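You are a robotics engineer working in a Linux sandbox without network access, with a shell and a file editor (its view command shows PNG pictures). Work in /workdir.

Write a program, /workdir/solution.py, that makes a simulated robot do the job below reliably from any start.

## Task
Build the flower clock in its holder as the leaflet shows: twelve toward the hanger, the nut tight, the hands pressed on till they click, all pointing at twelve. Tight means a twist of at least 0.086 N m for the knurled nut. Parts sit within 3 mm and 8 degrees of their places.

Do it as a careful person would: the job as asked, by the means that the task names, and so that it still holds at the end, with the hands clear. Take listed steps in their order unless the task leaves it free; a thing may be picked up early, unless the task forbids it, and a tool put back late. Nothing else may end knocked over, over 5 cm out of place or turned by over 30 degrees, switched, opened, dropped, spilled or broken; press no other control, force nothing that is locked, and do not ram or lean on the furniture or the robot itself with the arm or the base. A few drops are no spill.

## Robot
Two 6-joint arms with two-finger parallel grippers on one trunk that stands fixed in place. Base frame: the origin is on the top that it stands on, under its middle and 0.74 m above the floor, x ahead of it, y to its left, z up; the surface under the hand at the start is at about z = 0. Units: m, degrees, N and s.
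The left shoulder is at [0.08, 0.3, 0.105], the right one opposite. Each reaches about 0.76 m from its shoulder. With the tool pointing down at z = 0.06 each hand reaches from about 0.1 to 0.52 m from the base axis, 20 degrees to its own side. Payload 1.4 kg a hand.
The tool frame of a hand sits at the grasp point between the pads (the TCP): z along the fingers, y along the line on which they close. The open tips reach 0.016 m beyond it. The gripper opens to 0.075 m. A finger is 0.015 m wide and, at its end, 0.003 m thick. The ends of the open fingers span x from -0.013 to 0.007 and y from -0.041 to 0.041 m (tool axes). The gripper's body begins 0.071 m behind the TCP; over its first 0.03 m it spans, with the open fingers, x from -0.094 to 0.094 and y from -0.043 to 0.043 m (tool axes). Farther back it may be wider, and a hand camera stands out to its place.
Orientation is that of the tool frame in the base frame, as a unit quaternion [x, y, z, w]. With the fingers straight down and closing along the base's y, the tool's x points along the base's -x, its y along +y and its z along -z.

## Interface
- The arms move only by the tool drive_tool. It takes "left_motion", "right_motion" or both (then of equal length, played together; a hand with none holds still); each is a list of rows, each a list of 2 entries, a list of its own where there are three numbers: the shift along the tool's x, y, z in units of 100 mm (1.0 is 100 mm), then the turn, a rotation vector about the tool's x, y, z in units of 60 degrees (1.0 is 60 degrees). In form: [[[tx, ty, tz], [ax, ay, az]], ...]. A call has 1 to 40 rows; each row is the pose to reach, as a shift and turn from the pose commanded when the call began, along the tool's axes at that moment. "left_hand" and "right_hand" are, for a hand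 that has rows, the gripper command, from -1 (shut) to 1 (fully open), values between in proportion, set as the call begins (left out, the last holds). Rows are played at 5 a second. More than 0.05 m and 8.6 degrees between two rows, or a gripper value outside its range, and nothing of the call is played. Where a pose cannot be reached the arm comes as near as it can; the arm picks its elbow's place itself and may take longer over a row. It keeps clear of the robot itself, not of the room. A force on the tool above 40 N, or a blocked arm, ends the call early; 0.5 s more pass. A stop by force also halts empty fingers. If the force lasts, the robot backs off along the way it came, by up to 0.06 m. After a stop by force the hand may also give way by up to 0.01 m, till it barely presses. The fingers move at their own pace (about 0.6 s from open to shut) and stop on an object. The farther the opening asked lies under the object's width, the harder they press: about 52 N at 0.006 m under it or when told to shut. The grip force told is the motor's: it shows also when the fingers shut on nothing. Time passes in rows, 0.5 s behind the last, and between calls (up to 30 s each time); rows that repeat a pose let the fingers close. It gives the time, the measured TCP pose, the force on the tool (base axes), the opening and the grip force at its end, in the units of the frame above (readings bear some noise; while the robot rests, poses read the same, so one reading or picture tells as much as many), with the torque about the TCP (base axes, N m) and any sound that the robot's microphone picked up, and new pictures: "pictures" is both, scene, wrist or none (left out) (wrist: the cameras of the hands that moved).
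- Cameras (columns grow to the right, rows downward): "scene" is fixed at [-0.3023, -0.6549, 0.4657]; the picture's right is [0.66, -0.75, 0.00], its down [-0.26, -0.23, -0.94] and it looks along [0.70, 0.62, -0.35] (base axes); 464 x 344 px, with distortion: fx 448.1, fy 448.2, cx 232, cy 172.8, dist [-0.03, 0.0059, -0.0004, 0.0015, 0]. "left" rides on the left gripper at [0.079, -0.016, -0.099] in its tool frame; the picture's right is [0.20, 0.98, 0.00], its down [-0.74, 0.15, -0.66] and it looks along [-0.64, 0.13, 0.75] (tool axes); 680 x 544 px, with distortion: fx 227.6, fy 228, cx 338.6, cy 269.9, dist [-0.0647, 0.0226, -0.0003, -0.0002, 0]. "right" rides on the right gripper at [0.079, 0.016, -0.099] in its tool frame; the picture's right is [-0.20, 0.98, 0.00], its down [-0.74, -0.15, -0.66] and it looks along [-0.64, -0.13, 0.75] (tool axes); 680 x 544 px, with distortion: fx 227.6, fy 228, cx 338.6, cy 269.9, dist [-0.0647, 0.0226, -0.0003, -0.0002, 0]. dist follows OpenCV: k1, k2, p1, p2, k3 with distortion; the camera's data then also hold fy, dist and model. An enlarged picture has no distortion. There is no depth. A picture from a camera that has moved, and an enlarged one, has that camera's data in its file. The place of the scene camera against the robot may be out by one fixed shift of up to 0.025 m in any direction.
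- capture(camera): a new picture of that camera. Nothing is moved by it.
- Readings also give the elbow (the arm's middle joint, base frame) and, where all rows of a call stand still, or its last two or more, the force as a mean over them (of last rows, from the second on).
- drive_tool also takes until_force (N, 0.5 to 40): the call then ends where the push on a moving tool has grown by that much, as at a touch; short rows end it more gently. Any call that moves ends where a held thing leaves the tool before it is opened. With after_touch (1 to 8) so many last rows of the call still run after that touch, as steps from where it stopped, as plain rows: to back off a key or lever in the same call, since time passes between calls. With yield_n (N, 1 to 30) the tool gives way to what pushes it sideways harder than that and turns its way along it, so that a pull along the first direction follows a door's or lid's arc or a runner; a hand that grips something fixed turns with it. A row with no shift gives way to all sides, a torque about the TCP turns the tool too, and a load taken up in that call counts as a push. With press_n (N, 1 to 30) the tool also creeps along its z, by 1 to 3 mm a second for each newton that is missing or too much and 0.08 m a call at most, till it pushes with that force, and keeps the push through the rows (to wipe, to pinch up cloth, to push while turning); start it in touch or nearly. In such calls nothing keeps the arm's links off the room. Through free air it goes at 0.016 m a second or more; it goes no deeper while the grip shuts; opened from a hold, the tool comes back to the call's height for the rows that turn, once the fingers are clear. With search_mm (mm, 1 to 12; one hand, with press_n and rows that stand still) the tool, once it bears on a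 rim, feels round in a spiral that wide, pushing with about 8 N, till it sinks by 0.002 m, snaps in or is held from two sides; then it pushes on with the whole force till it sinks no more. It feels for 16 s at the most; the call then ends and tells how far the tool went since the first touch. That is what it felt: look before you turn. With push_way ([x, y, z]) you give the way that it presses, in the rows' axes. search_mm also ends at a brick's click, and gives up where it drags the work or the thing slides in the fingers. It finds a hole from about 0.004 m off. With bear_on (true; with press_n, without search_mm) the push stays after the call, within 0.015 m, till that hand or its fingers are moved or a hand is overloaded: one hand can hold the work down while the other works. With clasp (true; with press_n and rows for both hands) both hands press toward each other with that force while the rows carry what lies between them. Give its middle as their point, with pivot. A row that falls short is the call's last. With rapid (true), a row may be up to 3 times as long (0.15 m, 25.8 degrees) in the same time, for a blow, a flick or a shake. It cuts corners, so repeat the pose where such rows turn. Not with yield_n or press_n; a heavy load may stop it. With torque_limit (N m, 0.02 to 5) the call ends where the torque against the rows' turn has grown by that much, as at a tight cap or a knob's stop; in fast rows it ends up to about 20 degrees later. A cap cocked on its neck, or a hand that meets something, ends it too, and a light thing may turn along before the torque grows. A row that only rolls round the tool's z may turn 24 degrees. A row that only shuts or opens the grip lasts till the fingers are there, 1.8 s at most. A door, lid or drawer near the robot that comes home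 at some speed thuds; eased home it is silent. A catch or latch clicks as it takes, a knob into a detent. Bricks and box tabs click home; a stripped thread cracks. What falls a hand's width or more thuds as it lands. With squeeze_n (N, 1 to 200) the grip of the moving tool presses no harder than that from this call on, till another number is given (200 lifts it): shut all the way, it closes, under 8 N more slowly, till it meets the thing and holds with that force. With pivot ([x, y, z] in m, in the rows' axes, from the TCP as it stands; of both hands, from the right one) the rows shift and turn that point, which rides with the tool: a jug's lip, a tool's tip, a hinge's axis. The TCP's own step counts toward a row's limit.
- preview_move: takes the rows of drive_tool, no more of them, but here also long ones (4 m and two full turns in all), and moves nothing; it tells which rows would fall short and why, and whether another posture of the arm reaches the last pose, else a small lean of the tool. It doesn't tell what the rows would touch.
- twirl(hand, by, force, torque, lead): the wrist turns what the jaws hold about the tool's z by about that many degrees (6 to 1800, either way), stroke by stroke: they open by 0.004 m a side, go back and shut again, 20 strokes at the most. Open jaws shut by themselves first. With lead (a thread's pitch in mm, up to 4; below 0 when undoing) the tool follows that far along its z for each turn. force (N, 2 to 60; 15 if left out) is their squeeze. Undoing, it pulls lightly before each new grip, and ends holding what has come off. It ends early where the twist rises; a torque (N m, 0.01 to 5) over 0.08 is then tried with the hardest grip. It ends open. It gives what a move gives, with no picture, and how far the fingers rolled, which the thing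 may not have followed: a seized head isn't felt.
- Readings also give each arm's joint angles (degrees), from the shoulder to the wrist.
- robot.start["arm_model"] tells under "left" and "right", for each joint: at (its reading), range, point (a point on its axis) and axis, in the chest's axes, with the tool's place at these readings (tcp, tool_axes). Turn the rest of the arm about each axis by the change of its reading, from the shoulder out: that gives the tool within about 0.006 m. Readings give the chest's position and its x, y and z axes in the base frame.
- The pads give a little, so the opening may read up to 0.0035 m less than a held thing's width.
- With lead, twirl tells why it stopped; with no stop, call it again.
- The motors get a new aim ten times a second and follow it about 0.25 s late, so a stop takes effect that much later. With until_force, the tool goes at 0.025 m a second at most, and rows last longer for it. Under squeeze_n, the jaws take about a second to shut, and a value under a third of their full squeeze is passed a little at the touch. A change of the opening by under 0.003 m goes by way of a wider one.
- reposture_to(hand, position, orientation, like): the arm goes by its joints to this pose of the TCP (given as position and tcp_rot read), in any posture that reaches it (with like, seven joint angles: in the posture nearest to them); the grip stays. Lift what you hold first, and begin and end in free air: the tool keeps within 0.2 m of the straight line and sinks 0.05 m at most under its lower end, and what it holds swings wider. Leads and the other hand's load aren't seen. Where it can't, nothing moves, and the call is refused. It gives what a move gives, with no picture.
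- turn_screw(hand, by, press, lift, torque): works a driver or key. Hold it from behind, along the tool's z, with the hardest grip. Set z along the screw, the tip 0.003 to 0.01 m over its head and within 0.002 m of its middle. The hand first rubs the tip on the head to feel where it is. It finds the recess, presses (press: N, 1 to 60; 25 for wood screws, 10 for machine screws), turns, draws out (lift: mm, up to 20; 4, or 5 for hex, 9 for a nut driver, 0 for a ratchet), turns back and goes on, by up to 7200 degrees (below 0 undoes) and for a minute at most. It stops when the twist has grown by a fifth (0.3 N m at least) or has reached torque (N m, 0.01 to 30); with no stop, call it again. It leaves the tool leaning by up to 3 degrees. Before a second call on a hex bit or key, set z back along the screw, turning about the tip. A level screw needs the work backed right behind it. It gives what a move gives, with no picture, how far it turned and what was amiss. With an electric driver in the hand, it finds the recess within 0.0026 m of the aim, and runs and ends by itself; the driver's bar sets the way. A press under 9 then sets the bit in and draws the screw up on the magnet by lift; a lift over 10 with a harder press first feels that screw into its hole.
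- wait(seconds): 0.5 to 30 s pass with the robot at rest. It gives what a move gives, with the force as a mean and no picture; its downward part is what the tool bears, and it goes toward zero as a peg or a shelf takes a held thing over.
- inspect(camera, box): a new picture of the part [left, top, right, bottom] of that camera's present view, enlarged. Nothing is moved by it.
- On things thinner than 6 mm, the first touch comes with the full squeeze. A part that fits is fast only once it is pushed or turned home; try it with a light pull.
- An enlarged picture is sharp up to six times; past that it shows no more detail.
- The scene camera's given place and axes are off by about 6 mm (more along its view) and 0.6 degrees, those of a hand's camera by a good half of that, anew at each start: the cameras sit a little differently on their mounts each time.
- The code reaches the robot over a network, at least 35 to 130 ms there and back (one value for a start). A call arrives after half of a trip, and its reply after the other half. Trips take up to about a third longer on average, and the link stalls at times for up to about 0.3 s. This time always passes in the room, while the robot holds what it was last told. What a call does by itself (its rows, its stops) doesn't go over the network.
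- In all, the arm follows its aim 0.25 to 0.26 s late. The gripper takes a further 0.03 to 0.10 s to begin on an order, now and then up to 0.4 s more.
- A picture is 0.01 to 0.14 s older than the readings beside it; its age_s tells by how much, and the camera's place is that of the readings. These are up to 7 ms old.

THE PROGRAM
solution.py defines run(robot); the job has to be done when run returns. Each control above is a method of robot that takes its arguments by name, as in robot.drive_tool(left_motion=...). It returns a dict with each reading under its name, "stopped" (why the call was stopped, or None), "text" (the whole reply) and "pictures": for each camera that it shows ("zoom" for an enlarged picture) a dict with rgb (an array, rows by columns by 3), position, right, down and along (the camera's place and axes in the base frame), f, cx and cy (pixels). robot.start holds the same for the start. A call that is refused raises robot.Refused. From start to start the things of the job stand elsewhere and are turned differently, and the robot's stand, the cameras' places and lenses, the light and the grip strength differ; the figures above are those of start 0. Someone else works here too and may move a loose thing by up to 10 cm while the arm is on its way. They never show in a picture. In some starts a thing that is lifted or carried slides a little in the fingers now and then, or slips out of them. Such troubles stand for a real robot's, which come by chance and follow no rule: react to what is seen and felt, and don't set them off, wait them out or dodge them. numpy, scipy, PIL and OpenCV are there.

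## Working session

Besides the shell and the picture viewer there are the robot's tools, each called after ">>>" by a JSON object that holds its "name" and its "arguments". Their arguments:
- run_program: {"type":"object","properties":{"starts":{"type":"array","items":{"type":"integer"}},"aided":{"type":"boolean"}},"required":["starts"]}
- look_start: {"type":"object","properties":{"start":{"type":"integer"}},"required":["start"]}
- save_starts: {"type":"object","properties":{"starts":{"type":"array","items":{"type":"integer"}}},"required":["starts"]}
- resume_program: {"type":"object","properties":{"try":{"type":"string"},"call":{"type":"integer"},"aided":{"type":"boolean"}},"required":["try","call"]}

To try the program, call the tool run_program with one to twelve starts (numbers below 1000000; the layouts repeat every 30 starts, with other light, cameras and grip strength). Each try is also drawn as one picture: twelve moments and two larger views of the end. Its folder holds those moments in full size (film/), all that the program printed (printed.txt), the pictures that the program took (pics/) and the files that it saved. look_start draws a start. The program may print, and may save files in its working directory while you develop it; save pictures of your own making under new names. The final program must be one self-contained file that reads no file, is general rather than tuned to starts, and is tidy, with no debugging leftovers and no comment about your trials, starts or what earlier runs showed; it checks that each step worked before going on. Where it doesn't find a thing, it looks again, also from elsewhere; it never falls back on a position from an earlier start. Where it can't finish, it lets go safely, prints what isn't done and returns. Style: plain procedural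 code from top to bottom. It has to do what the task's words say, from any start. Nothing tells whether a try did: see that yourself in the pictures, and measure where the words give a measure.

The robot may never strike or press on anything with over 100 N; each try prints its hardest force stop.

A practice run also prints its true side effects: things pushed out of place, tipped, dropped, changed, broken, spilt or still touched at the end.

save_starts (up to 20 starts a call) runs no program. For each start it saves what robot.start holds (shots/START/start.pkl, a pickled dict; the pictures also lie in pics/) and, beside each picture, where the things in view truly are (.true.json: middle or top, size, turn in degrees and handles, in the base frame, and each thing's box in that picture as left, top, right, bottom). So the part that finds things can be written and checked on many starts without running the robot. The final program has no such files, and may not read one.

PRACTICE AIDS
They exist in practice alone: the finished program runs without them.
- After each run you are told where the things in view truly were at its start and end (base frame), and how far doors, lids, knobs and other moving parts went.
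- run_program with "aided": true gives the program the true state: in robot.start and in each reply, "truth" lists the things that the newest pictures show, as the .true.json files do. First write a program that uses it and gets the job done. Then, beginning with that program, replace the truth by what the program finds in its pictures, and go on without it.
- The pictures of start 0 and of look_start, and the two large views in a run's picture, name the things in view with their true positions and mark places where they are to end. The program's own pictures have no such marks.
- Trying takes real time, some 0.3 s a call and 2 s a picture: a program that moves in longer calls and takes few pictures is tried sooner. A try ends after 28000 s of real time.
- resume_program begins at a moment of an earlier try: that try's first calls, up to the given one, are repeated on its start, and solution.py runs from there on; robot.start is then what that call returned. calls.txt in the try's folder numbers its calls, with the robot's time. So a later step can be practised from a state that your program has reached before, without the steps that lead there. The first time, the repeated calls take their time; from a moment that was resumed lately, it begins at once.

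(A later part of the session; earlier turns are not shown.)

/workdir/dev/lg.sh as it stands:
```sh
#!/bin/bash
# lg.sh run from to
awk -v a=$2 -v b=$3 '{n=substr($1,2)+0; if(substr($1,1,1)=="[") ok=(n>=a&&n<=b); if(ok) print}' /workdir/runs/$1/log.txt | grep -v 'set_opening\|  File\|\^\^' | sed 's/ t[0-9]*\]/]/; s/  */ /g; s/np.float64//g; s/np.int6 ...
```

```bash
cd /workdir; bash dev/lg.sh 022_start99 576 700 150 | grep -v "pic .* x1.0" | head -90
```

```text
[576] pic 576 l x4.5 M+79 hour+99
[576] study L hour hand -> True 
[576] let_go L hour hand -> xyz[-0.01 -0.08 80.09] yaw-3.0 tilt0.3 
[576] TRUTH hour hand: c[368. 189. 82.] z[0.08, 0.085] yaw-92.0 tilt0 
[576] STEP hour hand xyz[-0.01 -0.08 80.09] yaw-3.0 tilt0.3 ' snap'
[576] TRUTH hour hand: c[368. 189. 82.] z[0.08, 0.085] yaw-92.0 tilt0 
[576] choose_top_grip minute hand -> L lean35 yaw0 
[579] travel R -> 
[584] travel L -> 
[586] pic 586 l x3.9 minu+100
[586] study L minute hand -> True 
[587] move L -> miss[-1.01 1.61 -8.32] rot[-0.5 0.77 0.25] 
[589] pic 589 l x3.6 minu+99
[589] study L minute hand -> True 
[590] move L -> miss[-2.06 1.67 -7.71] rot[-0.55 0.56 0.46] 
[591] pic 591 l x3.6 minu+90
[591] study L minute hand -> True 
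[599] trim L -> False miss[-0.22 1.25 -5.83] 
[602] pic 602 l x3.6 minu+62/88
[602] study L minute hand -> True 
[603] move L -> miss[-0.74 0.68 -1.08] rot[0. 0.14 0. ] minu xyz[ -24.9 -347.36 38.66] yaw5.1 tilt0.3 inhand[ 2. 0.48 13.72] spin3 w11.0
[603] lift L -> minu xyz[ -24.9 -347.36 38.66] yaw5.1 tilt0.3 inhand[ 2. 0.48 13.72] spin3 w11.0
[606] travel L -> minu xyz[ -1.71 -0.37 106.54] yaw-0.6 tilt3.1 inhand[ 2. 0.48 13.72] spin3 w11.0
[608] pic 608 l x4.1 nut+67 hour+93 M+86 minu+88
[608] study_shaft minute hand -> True minu xyz[ -2.46 0.76 107.43] yaw-0.7 tilt2.9 inhand[ 2.1 0.5 13.7] spin3 w11.0
[612] watch R -> True minu xyz[ -2.23 0.87 107.06] yaw-0.9 tilt3.1 inhand[ 2.1 0.5 13.7] spin3 w11.0
[615] pic 614 l x4.1 nut+79 hour+95 M+86
[616] joint minute hand True 82/68 82/68 82/68 17
[616] pic 616 r x4.4 nut+67 hour+68 M+71
[616] study_shaft minute hand -> True minu xyz[ -1.77 1.32 106.48] yaw-1.0 tilt3.0 inhand[ 1.69 0.66 14.32] spin3 w11.0
[618] trim L -> True miss[-0.46 0.15 0.78] minu xyz[ -0.3 0.09 107.26] yaw-1.0 tilt3.5 inhand[ 1.69 0.66 14.32] spin3 w11.0
[621] sink L -> True dz-1.8 lag[-0.04 0.61 0.05 -0.16 -0.08 0.01] minu xyz[-0.82 0.49 92.74] yaw-1.0 tilt1.3 inhand[ 1.69 0.66 14.32] spin3 w11.0
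[624] pic 623 l x4.0 nut+68 hour+91
[625] joint minute hand True 78/65 78/59 80/79 17
[625] pic 625 r x4.5 nut+61 hour+63
[625] study_shaft minute hand -> True minu xyz[-2.04 1.24 93.13] yaw-1.2 tilt1.0 inhand[ 2.62 0.59 12.82] spin3 w11.0
[630] trim L -> False miss[ 0.58 -0.27 1.18] minu xyz[ 0.74 -0.34 94.31] yaw-1.2 tilt1.3 inhand[ 2.62 0.59 12.82] spin3 w11.0
[638] sink L -> True dz-0.3 lag[-0.04 1.53 0.45 0.33 -0.43 0.17] minu xyz[ 3.82 -0.32 86.68] yaw-1.1 tilt1.2 inhand[ 2.62 0.59 12.82] spin3 w10.7
[641] pic 640 l x3.9 nut+80 hour+100
[641] joint minute hand True 54/0 57/0 49/55 17
[641] pic 641 r x4.5 nut-33 hour-42
[641] study_shaft minute hand -> True minu xyz[ 1.67 0.05 85.75] yaw7.1 tilt3.9 inhand[ 4.84 0.59 12.33] spin11 w10.7
[642] move L -> miss[-0.87 0.63 -0.76] rot[ 0.07 -0.11 -0.14] minu xyz[ 0.82 0.65 105.25] yaw7.1 tilt4.0 inhand[ 4.84 0.59 12.33] spin11 w10.6
[642] lift L -> minu xyz[ 0.82 0.65 105.25] yaw7.1 tilt4.0 inhand[ 4.84 0.59 12.33] spin11 w10.6
[645] pic 644 l x3.9 nut+54 hour-32 M-21
[646] joint minute hand True 49/55 50/45 49/77 17
[646] pic 646 r x4.4 nut+72 hour+71 M+71
[646] study_shaft minute hand -> True minu xyz[ 0.44 0.2 107.62] yaw6.0 tilt1.2 inhand[ 3.59 0.58 10.45] spin10 w10.6
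[650] pic 649 l x3.9 nut+71 hour+63 M+64
[651] joint minute hand True 45/0 61/0 53/19 17
[651] pic 651 r x4.3 nut+72 hour+71 M+67
[651] study_shaft minute hand -> True minu xyz[ -1.4 -0.9 105.9] yaw7.1 tilt0.9 inhand[ 4.51 0.5 11.42] spin18 w10.6
[655] pic 654 l x3.9 nut+76 hour+67 M+79
[656] joint minute hand True 77/48 82/70 82/64 17
[656] pic 656 r x4.3 nut+67 hour+75 M+71
[656] study_shaft minute hand -> True minu xyz[ 0.13 0.13 106.76] yaw0.2 tilt3.5 inhand[ 3.72 0.5 12.75] spin18 w10.6
[656] trim L -> True miss[-0.01 0.18 0. ] minu xyz[ 0.13 0.13 106.76] yaw0.2 tilt3.5 inhand[ 3.72 0.5 12.75] spin18 w10.6
[659] sink L -> True dz0.4 lag[ 0.04 0.84 -0.07 -0.02 -0. 0.03] minu xyz[-0.22 0.64 94.9 ] yaw0.2 tilt1.2 inhand[ 3.72 0.5 12.75] spin18 w10.6
[662] pic 661 l x3.9 nut+76 hour+71 M+75
[663] joint minute hand True 70/68 90/70 90/58 17
[663] pic 663 r x4.4 nut+78 hour+71
[663] study_shaft minute hand -> True minu xyz[ 0.39 0.41 94.92] yaw0.5 tilt1.4 inhand[ 3.35 0.49 13.1 ] spin19 w10.6
[664] trim L -> True miss[-0.15 0.07 -0.22] minu xyz[ 0.08 -0.01 94.71] yaw0.2 tilt1.4 inhand[ 3.35 0.49 13.1 ] spin19 w10.6
[670] sink L -> False dz2.9 lag[-0.11 1.8 0.34 -0.01 -0.12 -0.13] minu xyz[ 1.16 -0.72 89.88] yaw0.3 tilt0.4 inhand[ 3.35 0.49 13.1 ] spin19 w10.6
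[671] wiggle L -> minu xyz[ 2.93 -1.48 87.65] yaw0.2 tilt0.1 inhand[ 3.35 0.49 13.1 ] spin19 w10.6
[674] sink L -> True dz0.3 lag[-0.07 1.34 0.11 -0.1 -0.02 -0.08] minu xyz[ 2.91 -1.89 87.33] yaw0.2 tilt0.1 inhand[ 3.35 0.49 13.1 ] spin19 w10.6
[677] pic 676 l x3.9 nut-20 hour+92
[677] joint minute hand True 85/62 95/59 95/61 17
[677] pic 677 r x4.4 nut+60 hour-40
[677] study_shaft minute hand -> True minu xyz[ 3.19 -1.05 87.39] yaw0.2 tilt0.5 inhand[ 3.3 0.51 12.99] spin19 w10.6
[678] move L -> miss[-1.34 0.34 -2.23] rot[-0.13 0.16 -0.1 ] minu xyz[ 1.84 -0.67 103.75] yaw0.4 tilt0.3 inhand[ 3.3 0.51 12.99] spin19 w10.6
[678] lift L -> minu xyz[ 1.84 -0.67 103.75] yaw0.4 tilt0.3 inhand[ 3.3 0.51 12.99] spin19 w10.6
[681] pic 680 l x3.9 nut+76 hour+69 M+79
[682] joint minute hand True 84/56 95/59 95/53 17
[682] pic 682 r x4.3 nut-33 hour+72 M+60
[682] study_shaft minute hand -> True minu xyz[ 2.18 -0.68 103.96] yaw0.5 tilt0.2 inhand[ 3.27 0.52 13.11] spin19 w10.6
[686] pic 685 l x4.0 nut+76 hour+65 M+64
[687] joint minute hand True 84/21 95/56 72/58 17
[687] pic 687 r x4.3 nut+72 hour+75 M+64
[687] study_shaft minute hand -> True minu xyz[ 0.12 -0.93 106.29] yaw-0.5 tilt2.9 inhand[ 3.06 0.47 13.62] spin19 w10.6
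[694] watch R -> True minu xyz[ -0.18 -0.62 105.4 ] yaw-0.6 tilt2.9 inhand[ 3.06 0.47 13.62] spin19 w10.6
[697] pic 696 l x4.0 nut+76 hour+68 M+86
[698] joint minute hand True 72/67 94/67 94/67 17
[698] pic 698 r x5.6 nut+63 hour+88
[698] study_shaft minute hand -> True minu xyz[ -0.62 -0.52 105.38] yaw-0.4 tilt3.0 inhand[ 3.14 0.43 13.42] spin19 w10.6
```

```bash
cd /workdir; cat src/e_plan.py
```

```text
# ---------------------------------------------------------------- keeping clear

def surface_points(name):
    """Points spread over a thing, for keeping clear of it."""
    if name == "holder":
        return np.vstack([frame_points(*BLOCK, 8), frame_points(*BLOCK[:2], 0.028, 4), frame_points(*PLATE, 12)])
    if name == "movement":
        return np.vstack([frame_points(*CASE, 5), [[0, 0, z] for z in (0.065, 0.075, 0.085, SHAFT_TIP)]])
    if name in FIXTURES:
        pegs = [(np.array(row[5]) * MM, 0.012 if row[5][2] > 30 else 0.004) for row in PARTS.values() if row[4] == name]
        return np.vstack([frame_points(*BOARD, 22)] + [ring_points(r, z, 6, p[:2]) for p, r in pegs for z in (p[2] / 2 + 0.005, p[2] + 0.004)])
    if name == HANGER:
        return frame_points(0.033, 0.015, HEIGHT[name], 5) + [0.019, 0, 0]
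    if name == DIAL:
        return np.vstack([ring_points(r, HEIGHT[name], n) for r, n in ((0.06, 36), (0.045, 24), (0.028, 14))])
    pointer = [[x, 0, POINTER_TOP] for x in np.linspace(0.01, POINTER[name][-1, 0], 6)] if name in POINTER else []
    return np.array([*ring_points(RADIUS[name], HEIGHT[name], 12), *pointer])


SURFACE = {name: surface_points(name) for name in (*FIXTURES, *PARTS)}
TRUNK = np.vstack([*(balls(ring_points(0.041, z, 16), 0.012) for z in (0.005, 0.025, 0.045)), [0, 0, 0.075, 0.05],
                   balls([[-0.38 * z, 0, 0.095 + z] for z in np.arange(0.02, 0.4, 0.03)], 0.035)])


def posture(hand, heading, distance, turn, height=0.16):
    """Joint angles with the tool down; the heading and the hand's turn count toward the robot's middle."""
    s = -SIDE[hand]
    place = arm_base(hand) * [1, 1, 0] + rz(s * heading) @ [distance, 0, height]
    return inverse(hand, pose(place, downward(s * (heading + turn))))


def parked(hand):
    return posture(hand, -50, 0.2, 0, 0.2)


def is_parked(hand):
    return np.abs(read_joints(hand) - parked(hand)).max() < 6


def surroundings(hand, skip=(), alone=False):
    """Balls for all that an arm must keep clear of; if alone, the other arm is taken to be parked."""
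    other = OTHER[hand]
    q = parked(other) if alone else read_joints(other)
    T = tool_pose(other, q)
    found = [TRUNK, np.vstack(link_balls(other, q)) + [0, 0, 0, 0.02], balls(apply(T, finger_corners(opening(other))), 0.02),
             balls(apply(T, [[-0.05, 0, -0.09], [-0.044, 0, -0.15], [0.01, 0, -0.1], [0.06, 0, -0.105]]), 0.07)]
    for name, thing in W["things"].items():
        if name not in skip and thing["on"] != hand:
            found.append(balls(apply(thing_pose(name), SURFACE[name]), 0))
    return np.vstack(found)


def gap_to(solids, points, radii):
    return min(((points @ s[:, :3].T + s[:, 3]).max(1) - radii).min() for s in solids)


def gap_to_room(points, radii=0.0):
    """How far points stay from the table with its boards, and from the leaflet."""
    return (points[:, 2] - BOARD[2] - radii).min(), (leaflet_gap(points) - radii).min()


def clearance(hand, q, width, around, T=None):
    """The least gaps around the fingers and around the rest of the arm."""
    T = tool_pose(hand, q) if T is None else T
    upper, lower = link_balls(hand, q)
    local, radii = apply(inv(T), around[:, :3]), around[:, 3]
    fingers = min(gap_to(FINGER_SOLIDS[s], local - [0, s * width / 2, 0], radii) for s in (1, -1))
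    fingers = min(fingers, gap_to_room(apply(T, finger_corners(width)))[1])
    links = np.vstack([upper[3:], lower])
    own = np.linalg.norm(upper[:, :3] - apply(T, W["mount"][hand][:3, 3]), axis=1).min() - 0.068
    body = min(gap_to(PALM_SOLIDS, local, radii), gap_to(PALM_SOLIDS[:2], apply(inv(T), upper[:, :3]), upper[:, 3]), own,
               (np.linalg.norm(links[:, None, :3] - around[:, :3], axis=2) - links[:, 3:] - radii).min(),
               *gap_to_room(apply(T, np.vstack(PALM))), *gap_to_room(links[:, :3], links[:, 3]))
    return fingers, body


def comfort(hand, poses, width, around, margin=0.0):
    """Below 0 where the tool can't take these poses; 1 and more where there is room to spare."""
    least = 2.0
    for T in poses:
        if joint_room(inverse(hand, T)) < -6:
            return -9.0
    for T in poses:
        q = joints_for(hand, T)
        if joint_room(q) < -2:
            return -9.0
        fingers, body = clearance(hand, q, width, around, T)
        least = min(least, (joint_room(q) - 1) / 5, (fingers - margin - MM) / (4 * MM), (body - margin - 3 * MM) / (12 * MM))
        if least < 0:
            break
    return least


def way_lack(hand, corners, around):
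    """By how much a way in joint space comes nearer to things than it should; near its ends it has to."""
    gaps, places, load = [], [], held_by(hand)
    inside = inv(tool_pose(hand)) @ thing_pose(load) if load else None
    for a, b in zip(corners, corners[1:]):
        for q in np.linspace(a, b, int(np.abs(b - a).max() / 2) + 2):
            T = tool_pose(hand, q)
            gap = min(*clearance(hand, q, opening(hand), around, T), apply(T, finger_corners(opening(hand)))[:, 2].min() - BOARD[2])
            if load:
                gap = min(gap, gap_to(SOLIDS[load], apply(inv(T @ inside), around[:, :3]), around[:, 3]),
                          *gap_to_room(apply(T @ inside, SURFACE[load])))
            gaps.append(gap)
            places.append(T[:3, 3])
    gone = np.r_[0, np.cumsum(np.linalg.norm(np.diff(places, axis=0), axis=1))]
    wanted = np.minimum(np.minimum(gaps[0] + 0.1 * gone, gaps[-1] + 0.1 * (gone[-1] - gone)) - 3 * MM, 0.02)
    return max((wanted - gaps).max(), 0)


def raised(hand, q, height):
    """The posture that the shoulder and the elbow alone lift to about this height."""
    q = np.array(q, float)
    while forward(hand, q)[2, 3] < height and q[2] > LOW[2] + 8:
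        near = np.linalg.norm((forward(hand, q)[:3, 3] - arm_base(hand))[:2]) < 0.3
        q += [0, -0.3, -1, 1, 0, 0] if near and q[3] < HIGH[3] - 4 else [0, -0.5, 0, 0, 0, 0]
    return q


def plain_ways(hand, start, goal):
    """Ways in joint space, the plainest first."""
    yield [start, goal]
    for height in (0.07, 0.11, 0.13, 0.15, 0.2, 0.26):
        yield [start, raised(hand, start, height), raised(hand, goal, height), goal]
    for height in (0.15, 0.2, 0.26):
        a, b = raised(hand, start, height), raised(hand, goal, height)
        for share in (0.5, 0, 1):
            yield [start, a, np.r_[a[0] + share * (b[0] - a[0]), 0, 85, 50, (a[4:] + b[4:]) / 2], b, goal]
        yield [start, a, np.r_[a[0], 0, 85, 50, a[4:]], np.r_[b[0], 0, 85, 50, b[4:]], b, goal]


def winding_ways(hand, start, goal):
    """Ways through a posture picked at random, farther and farther from the straight one."""
    chance = np.random.default_rng(0)
    for stray in np.linspace(2, 25, 150):
        a, b = (raised(hand, q, forward(hand, q)[2, 3] + chance.uniform(0.01, 0.12)) for q in (start, goal))
        between = a + (b - a) * chance.uniform(0.2, 0.8) + chance.normal(0, stray, 6)
        yield [start, a, np.clip(between, LOW + 3, HIGH - 3), b, goal]


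def clear_way(hand, goal, ways=plain_ways):
    """The corners of the first way to joint readings that keeps well clear of everything, or else of the best; or None."""
    regain(hand)
    around, options = surroundings(hand), []
    for way in ways(hand, read_joints(hand), goal):
        corners = [b for a, b in zip(way, way[1:]) if np.abs(b - a).max() > 0.3] or [goal]
        lack = way_lack(hand, way, around)
        if lack < min([0.01] + [o[0] for o in options]) and allowed(hand, corners):
            options.append((lack, corners))
            if lack == 0:
                break
    return options[-1][1] if options else None


def travel(hand, goal, width=None):
    """Goes to joint readings; the other arm makes way if it has to and holds nothing."""
    other = OTHER[hand]
    for _ in range(3):
        corners = clear_way(hand, goal)
        aside = not corners and not held_by(other) and not is_parked(other) and clear_way(other, parked(other))
        if aside:
            glide(other, aside, 0.03)
            corners = clear_way(hand, goal)
        corners = corners or clear_way(hand, goal, winding_ways)
        if not corners:
            raise Unfinished(f"the {hand} arm has no clear way")
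        if not glide(hand, corners, 0.03, width=width):
            return
    raise Unfinished(f"the {hand} arm was stopped on its way")


def park(hand):
    if not is_parked(hand):
        travel(hand, parked(hand))


# ---------------------------------------------------------------- choosing grips

# How far the finger tips reach below a part
DIP = {HANGER: 1.3, GASKET: 0.7, SPACER: -2.0, WASHER: 1.0, NUT: -1.5,
       "hour hand": -1.0, "minute hand": -1.5, "second hand": -1.5}
PINCH_RADIUS = 0.04  # how near the finger tips come to the dial's middle
DIAL_RELEASE = 0.073  # the height at which the dial is let go


def top_grip(name, yaw, lean, flat=False):
    """The tool in a part's frame as it grips the part from above; flat tells that the part has no room under it."""
    R = downward(yaw, lean)
    dip = min(DIP[name], -0.2) if flat else DIP[name]
    inward = min(5.2, (0.3 * HEIGHT[name] / MM if flat else 1.3) / max(np.tan(abs(lean) * DEG), 1e-3))
    lowest = R @ [np.copysign(5.2 * MM, lean + 0.01), 0, TIP + 0.5 * MM]
    balance = [4 * MM if name == HANGER else 0, 0, 0]
    return pose(balance - lowest - rz(yaw) @ [np.copysign(inward * MM, lean + 0.01), 0, dip * MM], R)


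def side_grip(flip, aside, yaw, tilt):
    """The tool in the dial's frame as it pinches the rim, coming in along the heading yaw.

    Where the tool is tilted, the pinch lifts the near side of the dial about the far edge of its stand.
    """
    R = rz(yaw) @ ry(90 + tilt) @ rz(90 * flip)
    middle = [0, 0, HEIGHT[DIAL] / 2 + 0.012 * np.tan(tilt * DEG)]
    return pose(middle + R @ [aside, 0, -TIP - np.sqrt(PINCH_RADIUS ** 2 - aside ** 2)], R)


def pinch_opening(tilt):
    return 0.02 + 0.144 * np.tan(tilt * DEG)


def seat_pose(name, yaw=0.0, height=None):
    return thing_pose("movement") @ pose((0, 0, SEAT[name] if height is None else height), rz(yaw))


def around_clock(hand):
    return surroundings(hand, ["movement", *[name for name in PARTS if is_on(name, "movement")]], True)


def placing_comfort(hand, name, grip, yaw, around):
    poses = [seat_pose(name, yaw, z) @ grip for z in (SEAT[name] + 3 * MM, SHAFT_TIP + 0.01)]
    width = 0.01 if name == DIAL else 2 * RADIUS[name] + 0.008
    return comfort(hand, poses, width, around)


def facing_cost(hand, T):
    """Turning the wrist far from its middle costs a little."""
    q = inverse(hand, T)
    return 9.0 if q is None else (q[5] / 110) ** 2


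def best_placing(hand, name, grip):
    """The worth, the comfort and the part's heading for the best way to put it on with this grip."""
    around, options = around_clock(hand), []
    for yaw in np.arange(-180, 180, 15) if is_round(name) else [0]:
        room = placing_comfort(hand, name, grip, yaw, around)
        options.append((min(room, 1.2) - 0.3 * facing_cost(hand, seat_pose(name, yaw) @ grip), room, yaw))
    return max(options)


def choose_top_grip(name, T, flat, to_clock=True):
    """The hand and the grip, from above, with which a part that lies at T is best taken up and to the clock."""
    options = []
    for hand in SIDE:
        around = surroundings(hand, [name], True)
        around = around[(np.linalg.norm(around[:, :2] - T[:2, 3], axis=1) > 0.006) | (around[:, 3] > 0)]
        for lean in (10, 5, 15, 0, 20, 25, 30, 35, 40, 45, -10, -20, -30):
            if options and max(o[0] for o in options) > 1.2 - abs(lean - 10) / 50:
                continue
            picks = []
            for yaw in np.arange(-180, 180, 15) if is_round(name) else (0, -12, 12) if name in POINTER else (0, 180):
                grip = top_grip(name, yaw, lean, flat)
                room = comfort(hand, [T @ grip, lifted(T @ grip, 0.03)], open_for(name), around)
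                if room > 0:
                    eye = (T @ grip @ W["mount"][hand])[:3, 3]
                    unseen = behind_things(eye, apply(T, SURFACE[name]), name).mean() if flat else 0
                    askew = 0 if is_round(name) else abs(yaw) / (30 if name in POINTER else 100)
                    picks.append((min(room, 1.2) - 0.3 * facing_cost(hand, T @ grip) - askew - unseen, yaw))
            for worth, yaw in sorted(picks, reverse=True)[:1 if is_round(name) else 3]:
                grip = top_grip(name, yaw, lean, flat)
                placing, room, _ = best_placing(hand, name, grip) if to_clock else (2, 2, 0)
                if room > 0:
                    options.append((min(worth, placing) - abs(lean - 10) / 50, hand, grip))
    return max(options, key=lambda o: o[0])[1:] if options else None


def free_spot(hand, name, grip):
    """A place on the table where this hand can put a part down, and from where it can be taken to the clock."""
    around, options = surroundings(hand, [], True), []
    for back in (0.115, 0.15, 0):
        for aside in np.arange(-0.2, 0.21, 0.04):
            spot = thing_pose("holder")[:3, 3] * [1, 1, 0] + [-back, aside, 0]
            for yaw in range(-180, 180, 30) if is_round(name) else (0, -30, 30, -60, 60):
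                T = pose(spot, rz(yaw))
                if not ground(apply(T, SURFACE[name] * 1.6)).any():
                    room = comfort(hand, [lifted(T @ grip, z) for z in (2 * MM, 0.03)], open_for(name), around)
                    if room > 0.3:
                        options.append((np.hypot(back, aside), T))
                        break
    return next((T for _, T in sorted(options, key=lambda o: o[0]) if choose_top_grip(name, T, True)), None)


def side_grips(hand, pinch, ends, width, around):
    """For each heading, the worth and the tilt of the best pinch with which the tool can take its poses."""
    best = {}
    for yaw in range(-180, 180, 6):
        for tilt in (0, 3, 6, 9, 12, 15):
            if best.get(yaw, [-9])[0] < 1 - tilt / 25:
                room = comfort(hand, ends(side_grip(*pinch, yaw, tilt)), width(tilt), around)
                if room > 0:
                    best[yaw] = max(best.get(yaw, (-9, 0)), (min(room, 1.0) - tilt / 25, tilt))
    return best


def dial_placings(hand, pinch):
    name = DIAL
    low, high = seat_pose(name, 0, DIAL_RELEASE), seat_pose(name, 0, SHAFT_TIP + 0.015)
    return side_grips(hand, pinch, lambda grip: [low @ grip, low @ grip @ pose((0, 0, -0.03)), high @ grip],
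                      lambda tilt: 0.01, surroundings(hand, [name, SPACER], True))


def choose_side_grip():
    """The hand and the pinches with which the dial is best taken and put, twelve ahead if that can be."""
    T = thing_pose(DIAL)
    options = []
    for aside in (0, 0.025, -0.025):
        for hand in SIDE:
            for pinch in ((1, aside), (-1, aside)):
                picks = side_grips(hand, pinch, lambda grip: [T @ grip, T @ grip @ pose((0, 0, -0.04)), lifted(T @ grip, 0.02)],
                                   pinch_opening, surroundings(hand, [DIAL], True))
                for b, (put, put_tilt) in dial_placings(hand, pinch).items() if picks else ():
                    options += [(min(pick, put) + (pick + put) / 10 - 0.2 * (a != b) - abs(wrap(b - a)) / 500,
                                 hand, (*pinch, a, tilt), (*pinch, b, put_tilt)) for a, (pick, tilt) in picks.items()]
        if options and max(options)[0] > 0.85:
            break
    return max(options, default=None)


# ---------------------------------------------------------------- watching with the other hand

GRIPPER_AXIS = np.linspace([-0.02, 0, -0.07], [-0.02, 0, -0.15], 5)
GRIPPERS_APART = 0.195  # the robot refuses to bring the two axes much nearer
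WORKING_DEPTH = 0.045  # how far the watched hand must be free to go down


def viewpoints(hand, points, nearest, ahead):
    """Tool poses from which a hand's camera has a good view of some points, past the other arm; best first.

    The hand may be turned aside from the view. The white leaflet is a poor backdrop, and ahead is
    what it is worth to look along the robot's x.
    """
    around, options = surroundings(hand), []
    other = np.vstack([apply(lifted(tool_pose(OTHER[hand]), -drop), GRIPPER_AXIS) for drop in np.linspace(0, WORKING_DEPTH, 3)])
    for distance, aside in product(nearest + np.array([0, 0.03, 0.06, 0.1, 0.14]), (0, 38, -38)):
        for heading, steep in product(range(-180, 180, 15), (26, 36, 48, 60, 72)):
            eye = points.mean(0) - distance * (rz(heading) @ ry(steep))[:, 0]
            R = downward(heading + aside, 76 - steep - 0.45 * abs(aside))
            T = pose(eye - R @ W["mount"][hand][:3, 3], R)
            backdrop = eye + (points - eye) * eye[2] / (eye[2] - points[:, 2:])
            worth = min(steep, 48) / 50 + steep / 200 + ahead * np.cos(heading * DEG) - (leaflet_gap(backdrop) < 0).mean()
            worth -= 4 * (distance - nearest) + abs(aside) / 200
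            apart = np.linalg.norm(apply(T, GRIPPER_AXIS)[:, None] - other, axis=2).min() > GRIPPERS_APART
            if apart and (len(options) < 5 or worth + 1 > options[4][0]):
                room = comfort(hand, [T], FULL_OPENING, around, 0.015)
                if room > 0:
                    options.append((worth + min(room, 1) - 3 * hidden(hand, points, eye=eye).mean(), T))
                    options.sort(key=lambda o: -o[0])
    return [T for _, T in options[:5]]


def watch(hand, points, nearest=0.18, ahead=0.0):
    """Takes a hand to where it has a good view of some points and leaves the other one free; tells whether it got there."""
    other = OTHER[hand]
    for T in viewpoints(hand, points, nearest, ahead):
        corners = clear_way(hand, needed_joints(hand, T))
        if corners and not glide(hand, corners, 0.03, width=FULL_OPENING):
            if not held_by(other) or allowed(other, [swung_up(other, read_joints(other), -WORKING_DEPTH)], "the other arm"):
                return True
    park(hand)
    return False
```

```bash
cd /workdir; bash dev/lg.sh 022_start99 803 900 220 | grep -v "pic .* x1.0" | tail -22; echo; grep -n "MISHAP\|STEP\|choose_top" runs/022_start129/log.txt | tail -16 | cut -c1-200; cat src/b_shapes.py | head -120
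```

```text
[803] move L -> miss[-0.62 0.24 -1.18] rot[-0.03 0.48 -0.01] minu xyz[ 2.07 -0.99 104.77] yaw-0.4 tilt0.1 inhand[ 2.96 0.28 13.34] spin19 w10.6
[803] lift L -> minu xyz[ 2.07 -0.99 104.77] yaw-0.4 tilt0.1 inhand[ 2.96 0.28 13.34] spin19 w10.6
[803] UNFINISHED the minute hand won't go onto the shaft
[803] STEP minute hand xyz[ 2.07 -0.99 104.77] yaw-0.4 tilt0.1 ''
[803] TRUTH minute hand: c[377. 189. 107.] z[0.103, 0.11] yaw-91.0 tilt2 
[803] choose_top_grip minute hand -> L lean10 yaw0 minu xyz[ 2.07 -0.99 104.77] yaw-0.4 tilt0.1 inhand[ 2.96 0.28 13.34] spin19 w10.6
[803] free_spot L minute hand -> minu xyz[ 2.07 -0.99 104.77] yaw-0.4 tilt0.1 inhand[ 2.96 0.28 13.34] spin19 w10.6
[807] travel L -> minu xyz[-116.15 1.38 20.85] yaw-59.4 tilt1.2 inhand[ 2.96 0.28 13.34] spin19 w10.6
[809] move L -> miss[-0.17 -1.7 0.59] rot[ 0.31 -0.19 0.24] minu xyz[-115.03 -2.29 5.45] yaw-60.3 tilt0.2 inhand[ 2.96 0.28 13.34] spin19 w10.6
[810] sink L -> False dz8.6 lag[ 0.01 1.19 -0.02 0.05 -0.13 -0.17] minu xyz[-114.82 -1.96 5.46] yaw-60.1 tilt0.2 inhand[ 2.96 0.28 13.34] spin19 w10.6
[813] move L -> miss[-0.18 -0.08 0.05] rot[-0.08 0.07 0.03] 
[813] lift L -> 
[813] set_down L minute hand (10 calls) -> 
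[816] travel L -> 
[819] travel R -> 
[819] END
[819] TRUTH hour hand: c[368. 190. 82.] z[0.08, 0.085] yaw-92.0 tilt0 | minute hand: c[252. 173. 3.] z[0.0, 0.005] yaw-151.0 tilt0 | second hand: c[ 355. -215. 23.] z[0.02, 0.026] yaw-89.0 tilt0 | dial: c[355. 190. 68.] 

258:[338 t397] STEP brass washer xyz[ 0.02  0.08 68.82] yaw30.0 tilt0.4 ''
260:[338 t397] choose_top_grip knurled nut (0 calls) ->  left lean10 yaw-60 
300:[393 t453] STEP knurled nut xyz[-0.19 -0.15 77.41] yaw50.3 tilt1.6 ''
479:[516 t771] STEP screw xyz[ 0.   0.  70.3] yaw0.0 tilt0.0 xyz[ 0.79  0.16 67.65] yaw-0.9 tilt0.4
482:[517 t774] choose_top_grip hour hand (0 calls) ->  left lean15 yaw0 
535:[577 t845] STEP hour hand xyz[ 0.02  0.02 80.06] yaw-0.6 tilt0.2 ' snap'
537:[577 t845] choose_top_grip minute hand (0 calls) ->  left lean35 yaw0 
555:[603 t881] MISHAP minute hand was missed by the fingers
563:[611 t896] choose_top_grip minute hand (0 calls) ->  left lean35 yaw0 
617:[680 t988] STEP minute hand xyz[ 0.03 -0.16 85.18] yaw-1.1 tilt0.3 ' snap'
619:[680 t988] choose_top_grip second hand (0 calls) ->  right lean45 yaw12 
676:[740 t1084] choose_top_grip second hand (0 calls) ->  left lean0 yaw12 seco xyz[-9.09 -8.47 98.67] yaw4.4 tilt4.2 inhand[ 7.14 -0.11 21.38] spin-8 w11.2
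686:[751 t1110] choose_top_grip second hand (0 calls) ->  left lean10 yaw0 
704:[778 t1153] MISHAP second hand was missed by the fingers
724:[795 t1193] choose_top_grip second hand (0 calls) ->  left lean10 yaw0 
775:[866 t1298] STEP second hand xyz[-0.07  0.12 89.17] yaw-0.5 tilt0.7 ' snap'

# ---------------------------------------------------------------- shapes

# A part's origin is the middle of its hole's lower end; its x points to twelve.
# radius, height, radius of the hole if its edge shows well, height of the seat on the clock, board, place on it (all mm)
PARTS = {
    "steel hanger": (15.0, 1.0, 4.4, 56.0, "dial board", (-59, 75, 20)),
    "rubber gasket": (12.0, 2.5, 5.0, 57.0, "dial board", (70, 75, 20)),
    "dial spacer": (20.0, 8.0, 4.5, 59.5, None, None),
    "flowered dial": (60.0, 1.2, 4.3, 67.5, "dial board", (-35, -50, 63)),
    "brass washer": (9.3, 1.6, 4.7, 68.7, "hands board", (0, 85, 20)),
    "knurled nut": (9.2, 8.0, 5.0, 70.3, "hands board", (-60, 85, 20)),
    "hour hand": (6.05, 5.0, 0.0, 80.0, "hands board", (-45, 30, 20)),
    "minute hand": (6.05, 5.0, 0.0, 85.0, "hands board", (-45, -30, 20)),
    "second hand": (6.05, 4.8, 0.0, 90.0, "hands board", (-45, -90, 20)),
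}
RADIUS, HEIGHT, HOLE, SEAT = ({name: row[k] * MM for name, row in PARTS.items()} for k in range(4))
HANGER, GASKET, SPACER, DIAL, WASHER, NUT = list(PARTS)[:6]
FIXTURES = ("holder", "movement", "dial board", "hands board")
# Half of a pointer's outline as (length, half width), and the height of its upper face
POINTER = {
    "hour hand": np.array([[6, 2.25], [23.8, 3.87], [34.4, 0.3]]) * MM,
    "minute hand": np.array([[6, 1.82], [33.7, 3.1], [48.9, 0.3]]) * MM,
    "second hand": np.array([[6, 0.77], [35.7, 1.32], [51.4, 0.3]]) * MM,
}
POINTER_TOP = 0.8 * MM
HANGER_CORNERS = np.array([[40, 3, 12.15], [-6, 7, 8.15], [-6, -7, 8.15], [40, -3, 12.15]]) * MM  # x, y, radius
DIAL_DOTS = np.array([rz(30 * hour)[:2, 0] * 0.05 for hour in range(12) if hour % 3])
# Steps of the movement's shaft: radius, foot, top
SHAFT = np.array([[3.9, 56, 80], [2.6, 80, 85], [1.7, 85, 90], [0.9, 90, 94]]) * MM
SHAFT_TIP = SHAFT[-1, 2]
THREAD_START, PITCH = 76.3 * MM, 1.0 * MM
BOARD = np.array([110, 120, 8]) * MM
PLATE, BLOCK, CASE = np.array([[65, 65, 7.4], [39.2, 39.2, 48.4], [28, 28, 55.2]]) * MM
# Corners of a finger: tool x, distance behind its pad, tool z
FINGER = np.array([[5.26, 0, 16], [5.91, 2.74, 16.91], [6.06, 7.64, -11.33], [6.59, 21.65, -46],
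                   [-5.07, 0, 16], [-17.76, 0, 2.13], [-40.59, 1.62, -23.46]]) * MM
TIP = 16 * MM
FULL_OPENING = 0.075
ANY, BLUER, WARMER, WHITER = 0, 1, -1, 2


def is_round(name):
    return name in (GASKET, SPACER, WASHER, NUT)


def box_corners(low, high):
    return np.array([[x, y, z] for x in (low[0], high[0]) for y in (low[1], high[1]) for z in (low[2], high[2])])


def slab_corners(size, foot=0.0):
    return box_corners((-size[0], -size[1], foot), size)


def disc_corners(radius, low, high, at=(0, 0)):
    a = np.arange(16) * np.pi / 8
    return np.array([[at[0] + radius * np.cos(t), at[1] + radius * np.sin(t), z] for t in a for z in (low, high)])


def faces(corners):
    return np.unique(ConvexHull(corners).equations.round(7), axis=0)


def solids_of(name):
    """Convex pieces of a thing, as far as they hide others."""
    if name == "holder":
        return [slab_corners(BLOCK)]
    if name == "movement":
        return [slab_corners(CASE, BLOCK[2])] + [disc_corners(*step) for step in SHAFT]
    if name == "dial board":
        return [disc_corners(0.012, 0, 0.063, np.array(PARTS[DIAL][5]) * MM)]
    if name == "hands board":
        return []
    if name == HANGER:
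        return [np.vstack([disc_corners(r, 0, HEIGHT[name], (x, y)) for x, y, r in HANGER_CORNERS])]
    pieces = [disc_corners(RADIUS[name], 0, HEIGHT[name])]
    if name in POINTER:
        pieces.append([[x, s * y, z] for x, y in POINTER[name] for s in (1, -1) for z in (0, POINTER_TOP)])
    return pieces


SOLIDS = {name: [faces(c) for c in solids_of(name)] for name in (*FIXTURES, *PARTS)}
FINGER_PIECES = [np.vstack([FINGER[[0, 1, 2, 4, 5]], np.array([[6, 0, -12], [-5, 2.5, 16]]) * MM]),
                 np.vstack([FINGER[[2, 3, 5, 6]], np.array([[6, 0, -11], [8, 0, -60], [8, 27, -56], [8, 20, -72],
                                                            [-65, 0, -50], [-65, 12, -60]]) * MM])]
FINGER_SOLIDS = {s: [faces(c * [1, s, 1]) for c in FINGER_PIECES] for s in (1, -1)}
PALM_SOLID = faces(box_corners((-0.085, -0.047, -0.2), (0.008, 0.047, -0.058)))
PALM = [box_corners((-0.094, -0.045, -0.12), (0.01, 0.045, -0.071)), box_corners((-0.08, -0.036, -0.2), (-0.008, 0.036, -0.12)),
        box_corners((-0.01, -0.03, -0.125), (0.094, 0.03, -0.084))]
PALM_SOLIDS = [faces(corners) for corners in PALM]


def balls(points, radius):
    return np.c_[points, np.full(len(points), radius)]


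def link_balls(hand, q):
    """Balls that cover an arm: those of its foot and upper arm, and those from the elbow to the wrist."""
    shoulder, elbow, wrist, swivel, _ = (p for p, _ in chain(hand, q)[1])
    foot = arm_base(hand) * [1, 1, 0.3]
    return (balls(np.vstack([foot, np.linspace(shoulder, elbow, 7)]), 0.042),
            balls(np.vstack([np.linspace(elbow, wrist, 7), swivel]), 0.04))


def finger_corners(width):
    return np.vstack([c * [1, s, 1] + [0, s * width / 2, 0] for c in FINGER_PIECES for s in (1, -1)])


def line(a, b, n, margin=0.06):
    """Points of an outline, each with its direction."""
    a, b = np.array(a, float), np.array(b, float)
    t = np.linspace(margin, 1 - margin, n)[:, None]
    return np.hstack([a + (b - a) * t, np.tile((b - a) / np.linalg.norm(b - a), (n, 1))])


def arc(radius, z, start, end, n, at=(0, 0)):
    a = start + (end - start) * (np.arange(n) + 0.5) / n
    c, s, o = np.cos(a), np.sin(a), np.zeros(n)
    return np.c_[at[0] + radius * c, at[1] + radius * s, o + z, -s, c, o]
```

```bash
cd /workdir; for r in runs/02[012]_*; do echo -n "$(basename $r): "; grep "choose_top_grip .* hand ->" $r/log.txt | sed 's/.*choose_top_grip //; s/ hand -> /:/; s/right/R/; s/left/L/; s/ lean//; s/ yaw/\//; s/ *$//' | tr '\n' ' '; echo; done
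```

```text
020_start72: 
021_start102: 
021_start103: 
021_start105: 
021_start106: 
021_start107: 
021_start90: 
021_start92: 
021_start93: 
021_start95: 
021_start96: 
021_start98: 
021_start99: 
022_start100: 
022_start101: 
022_start104: 
022_start108: 
022_start109: 
022_start122: 
022_start125: 
022_start129: 
022_start91: 
022_start94: 
022_start97: 
022_start99: 
```

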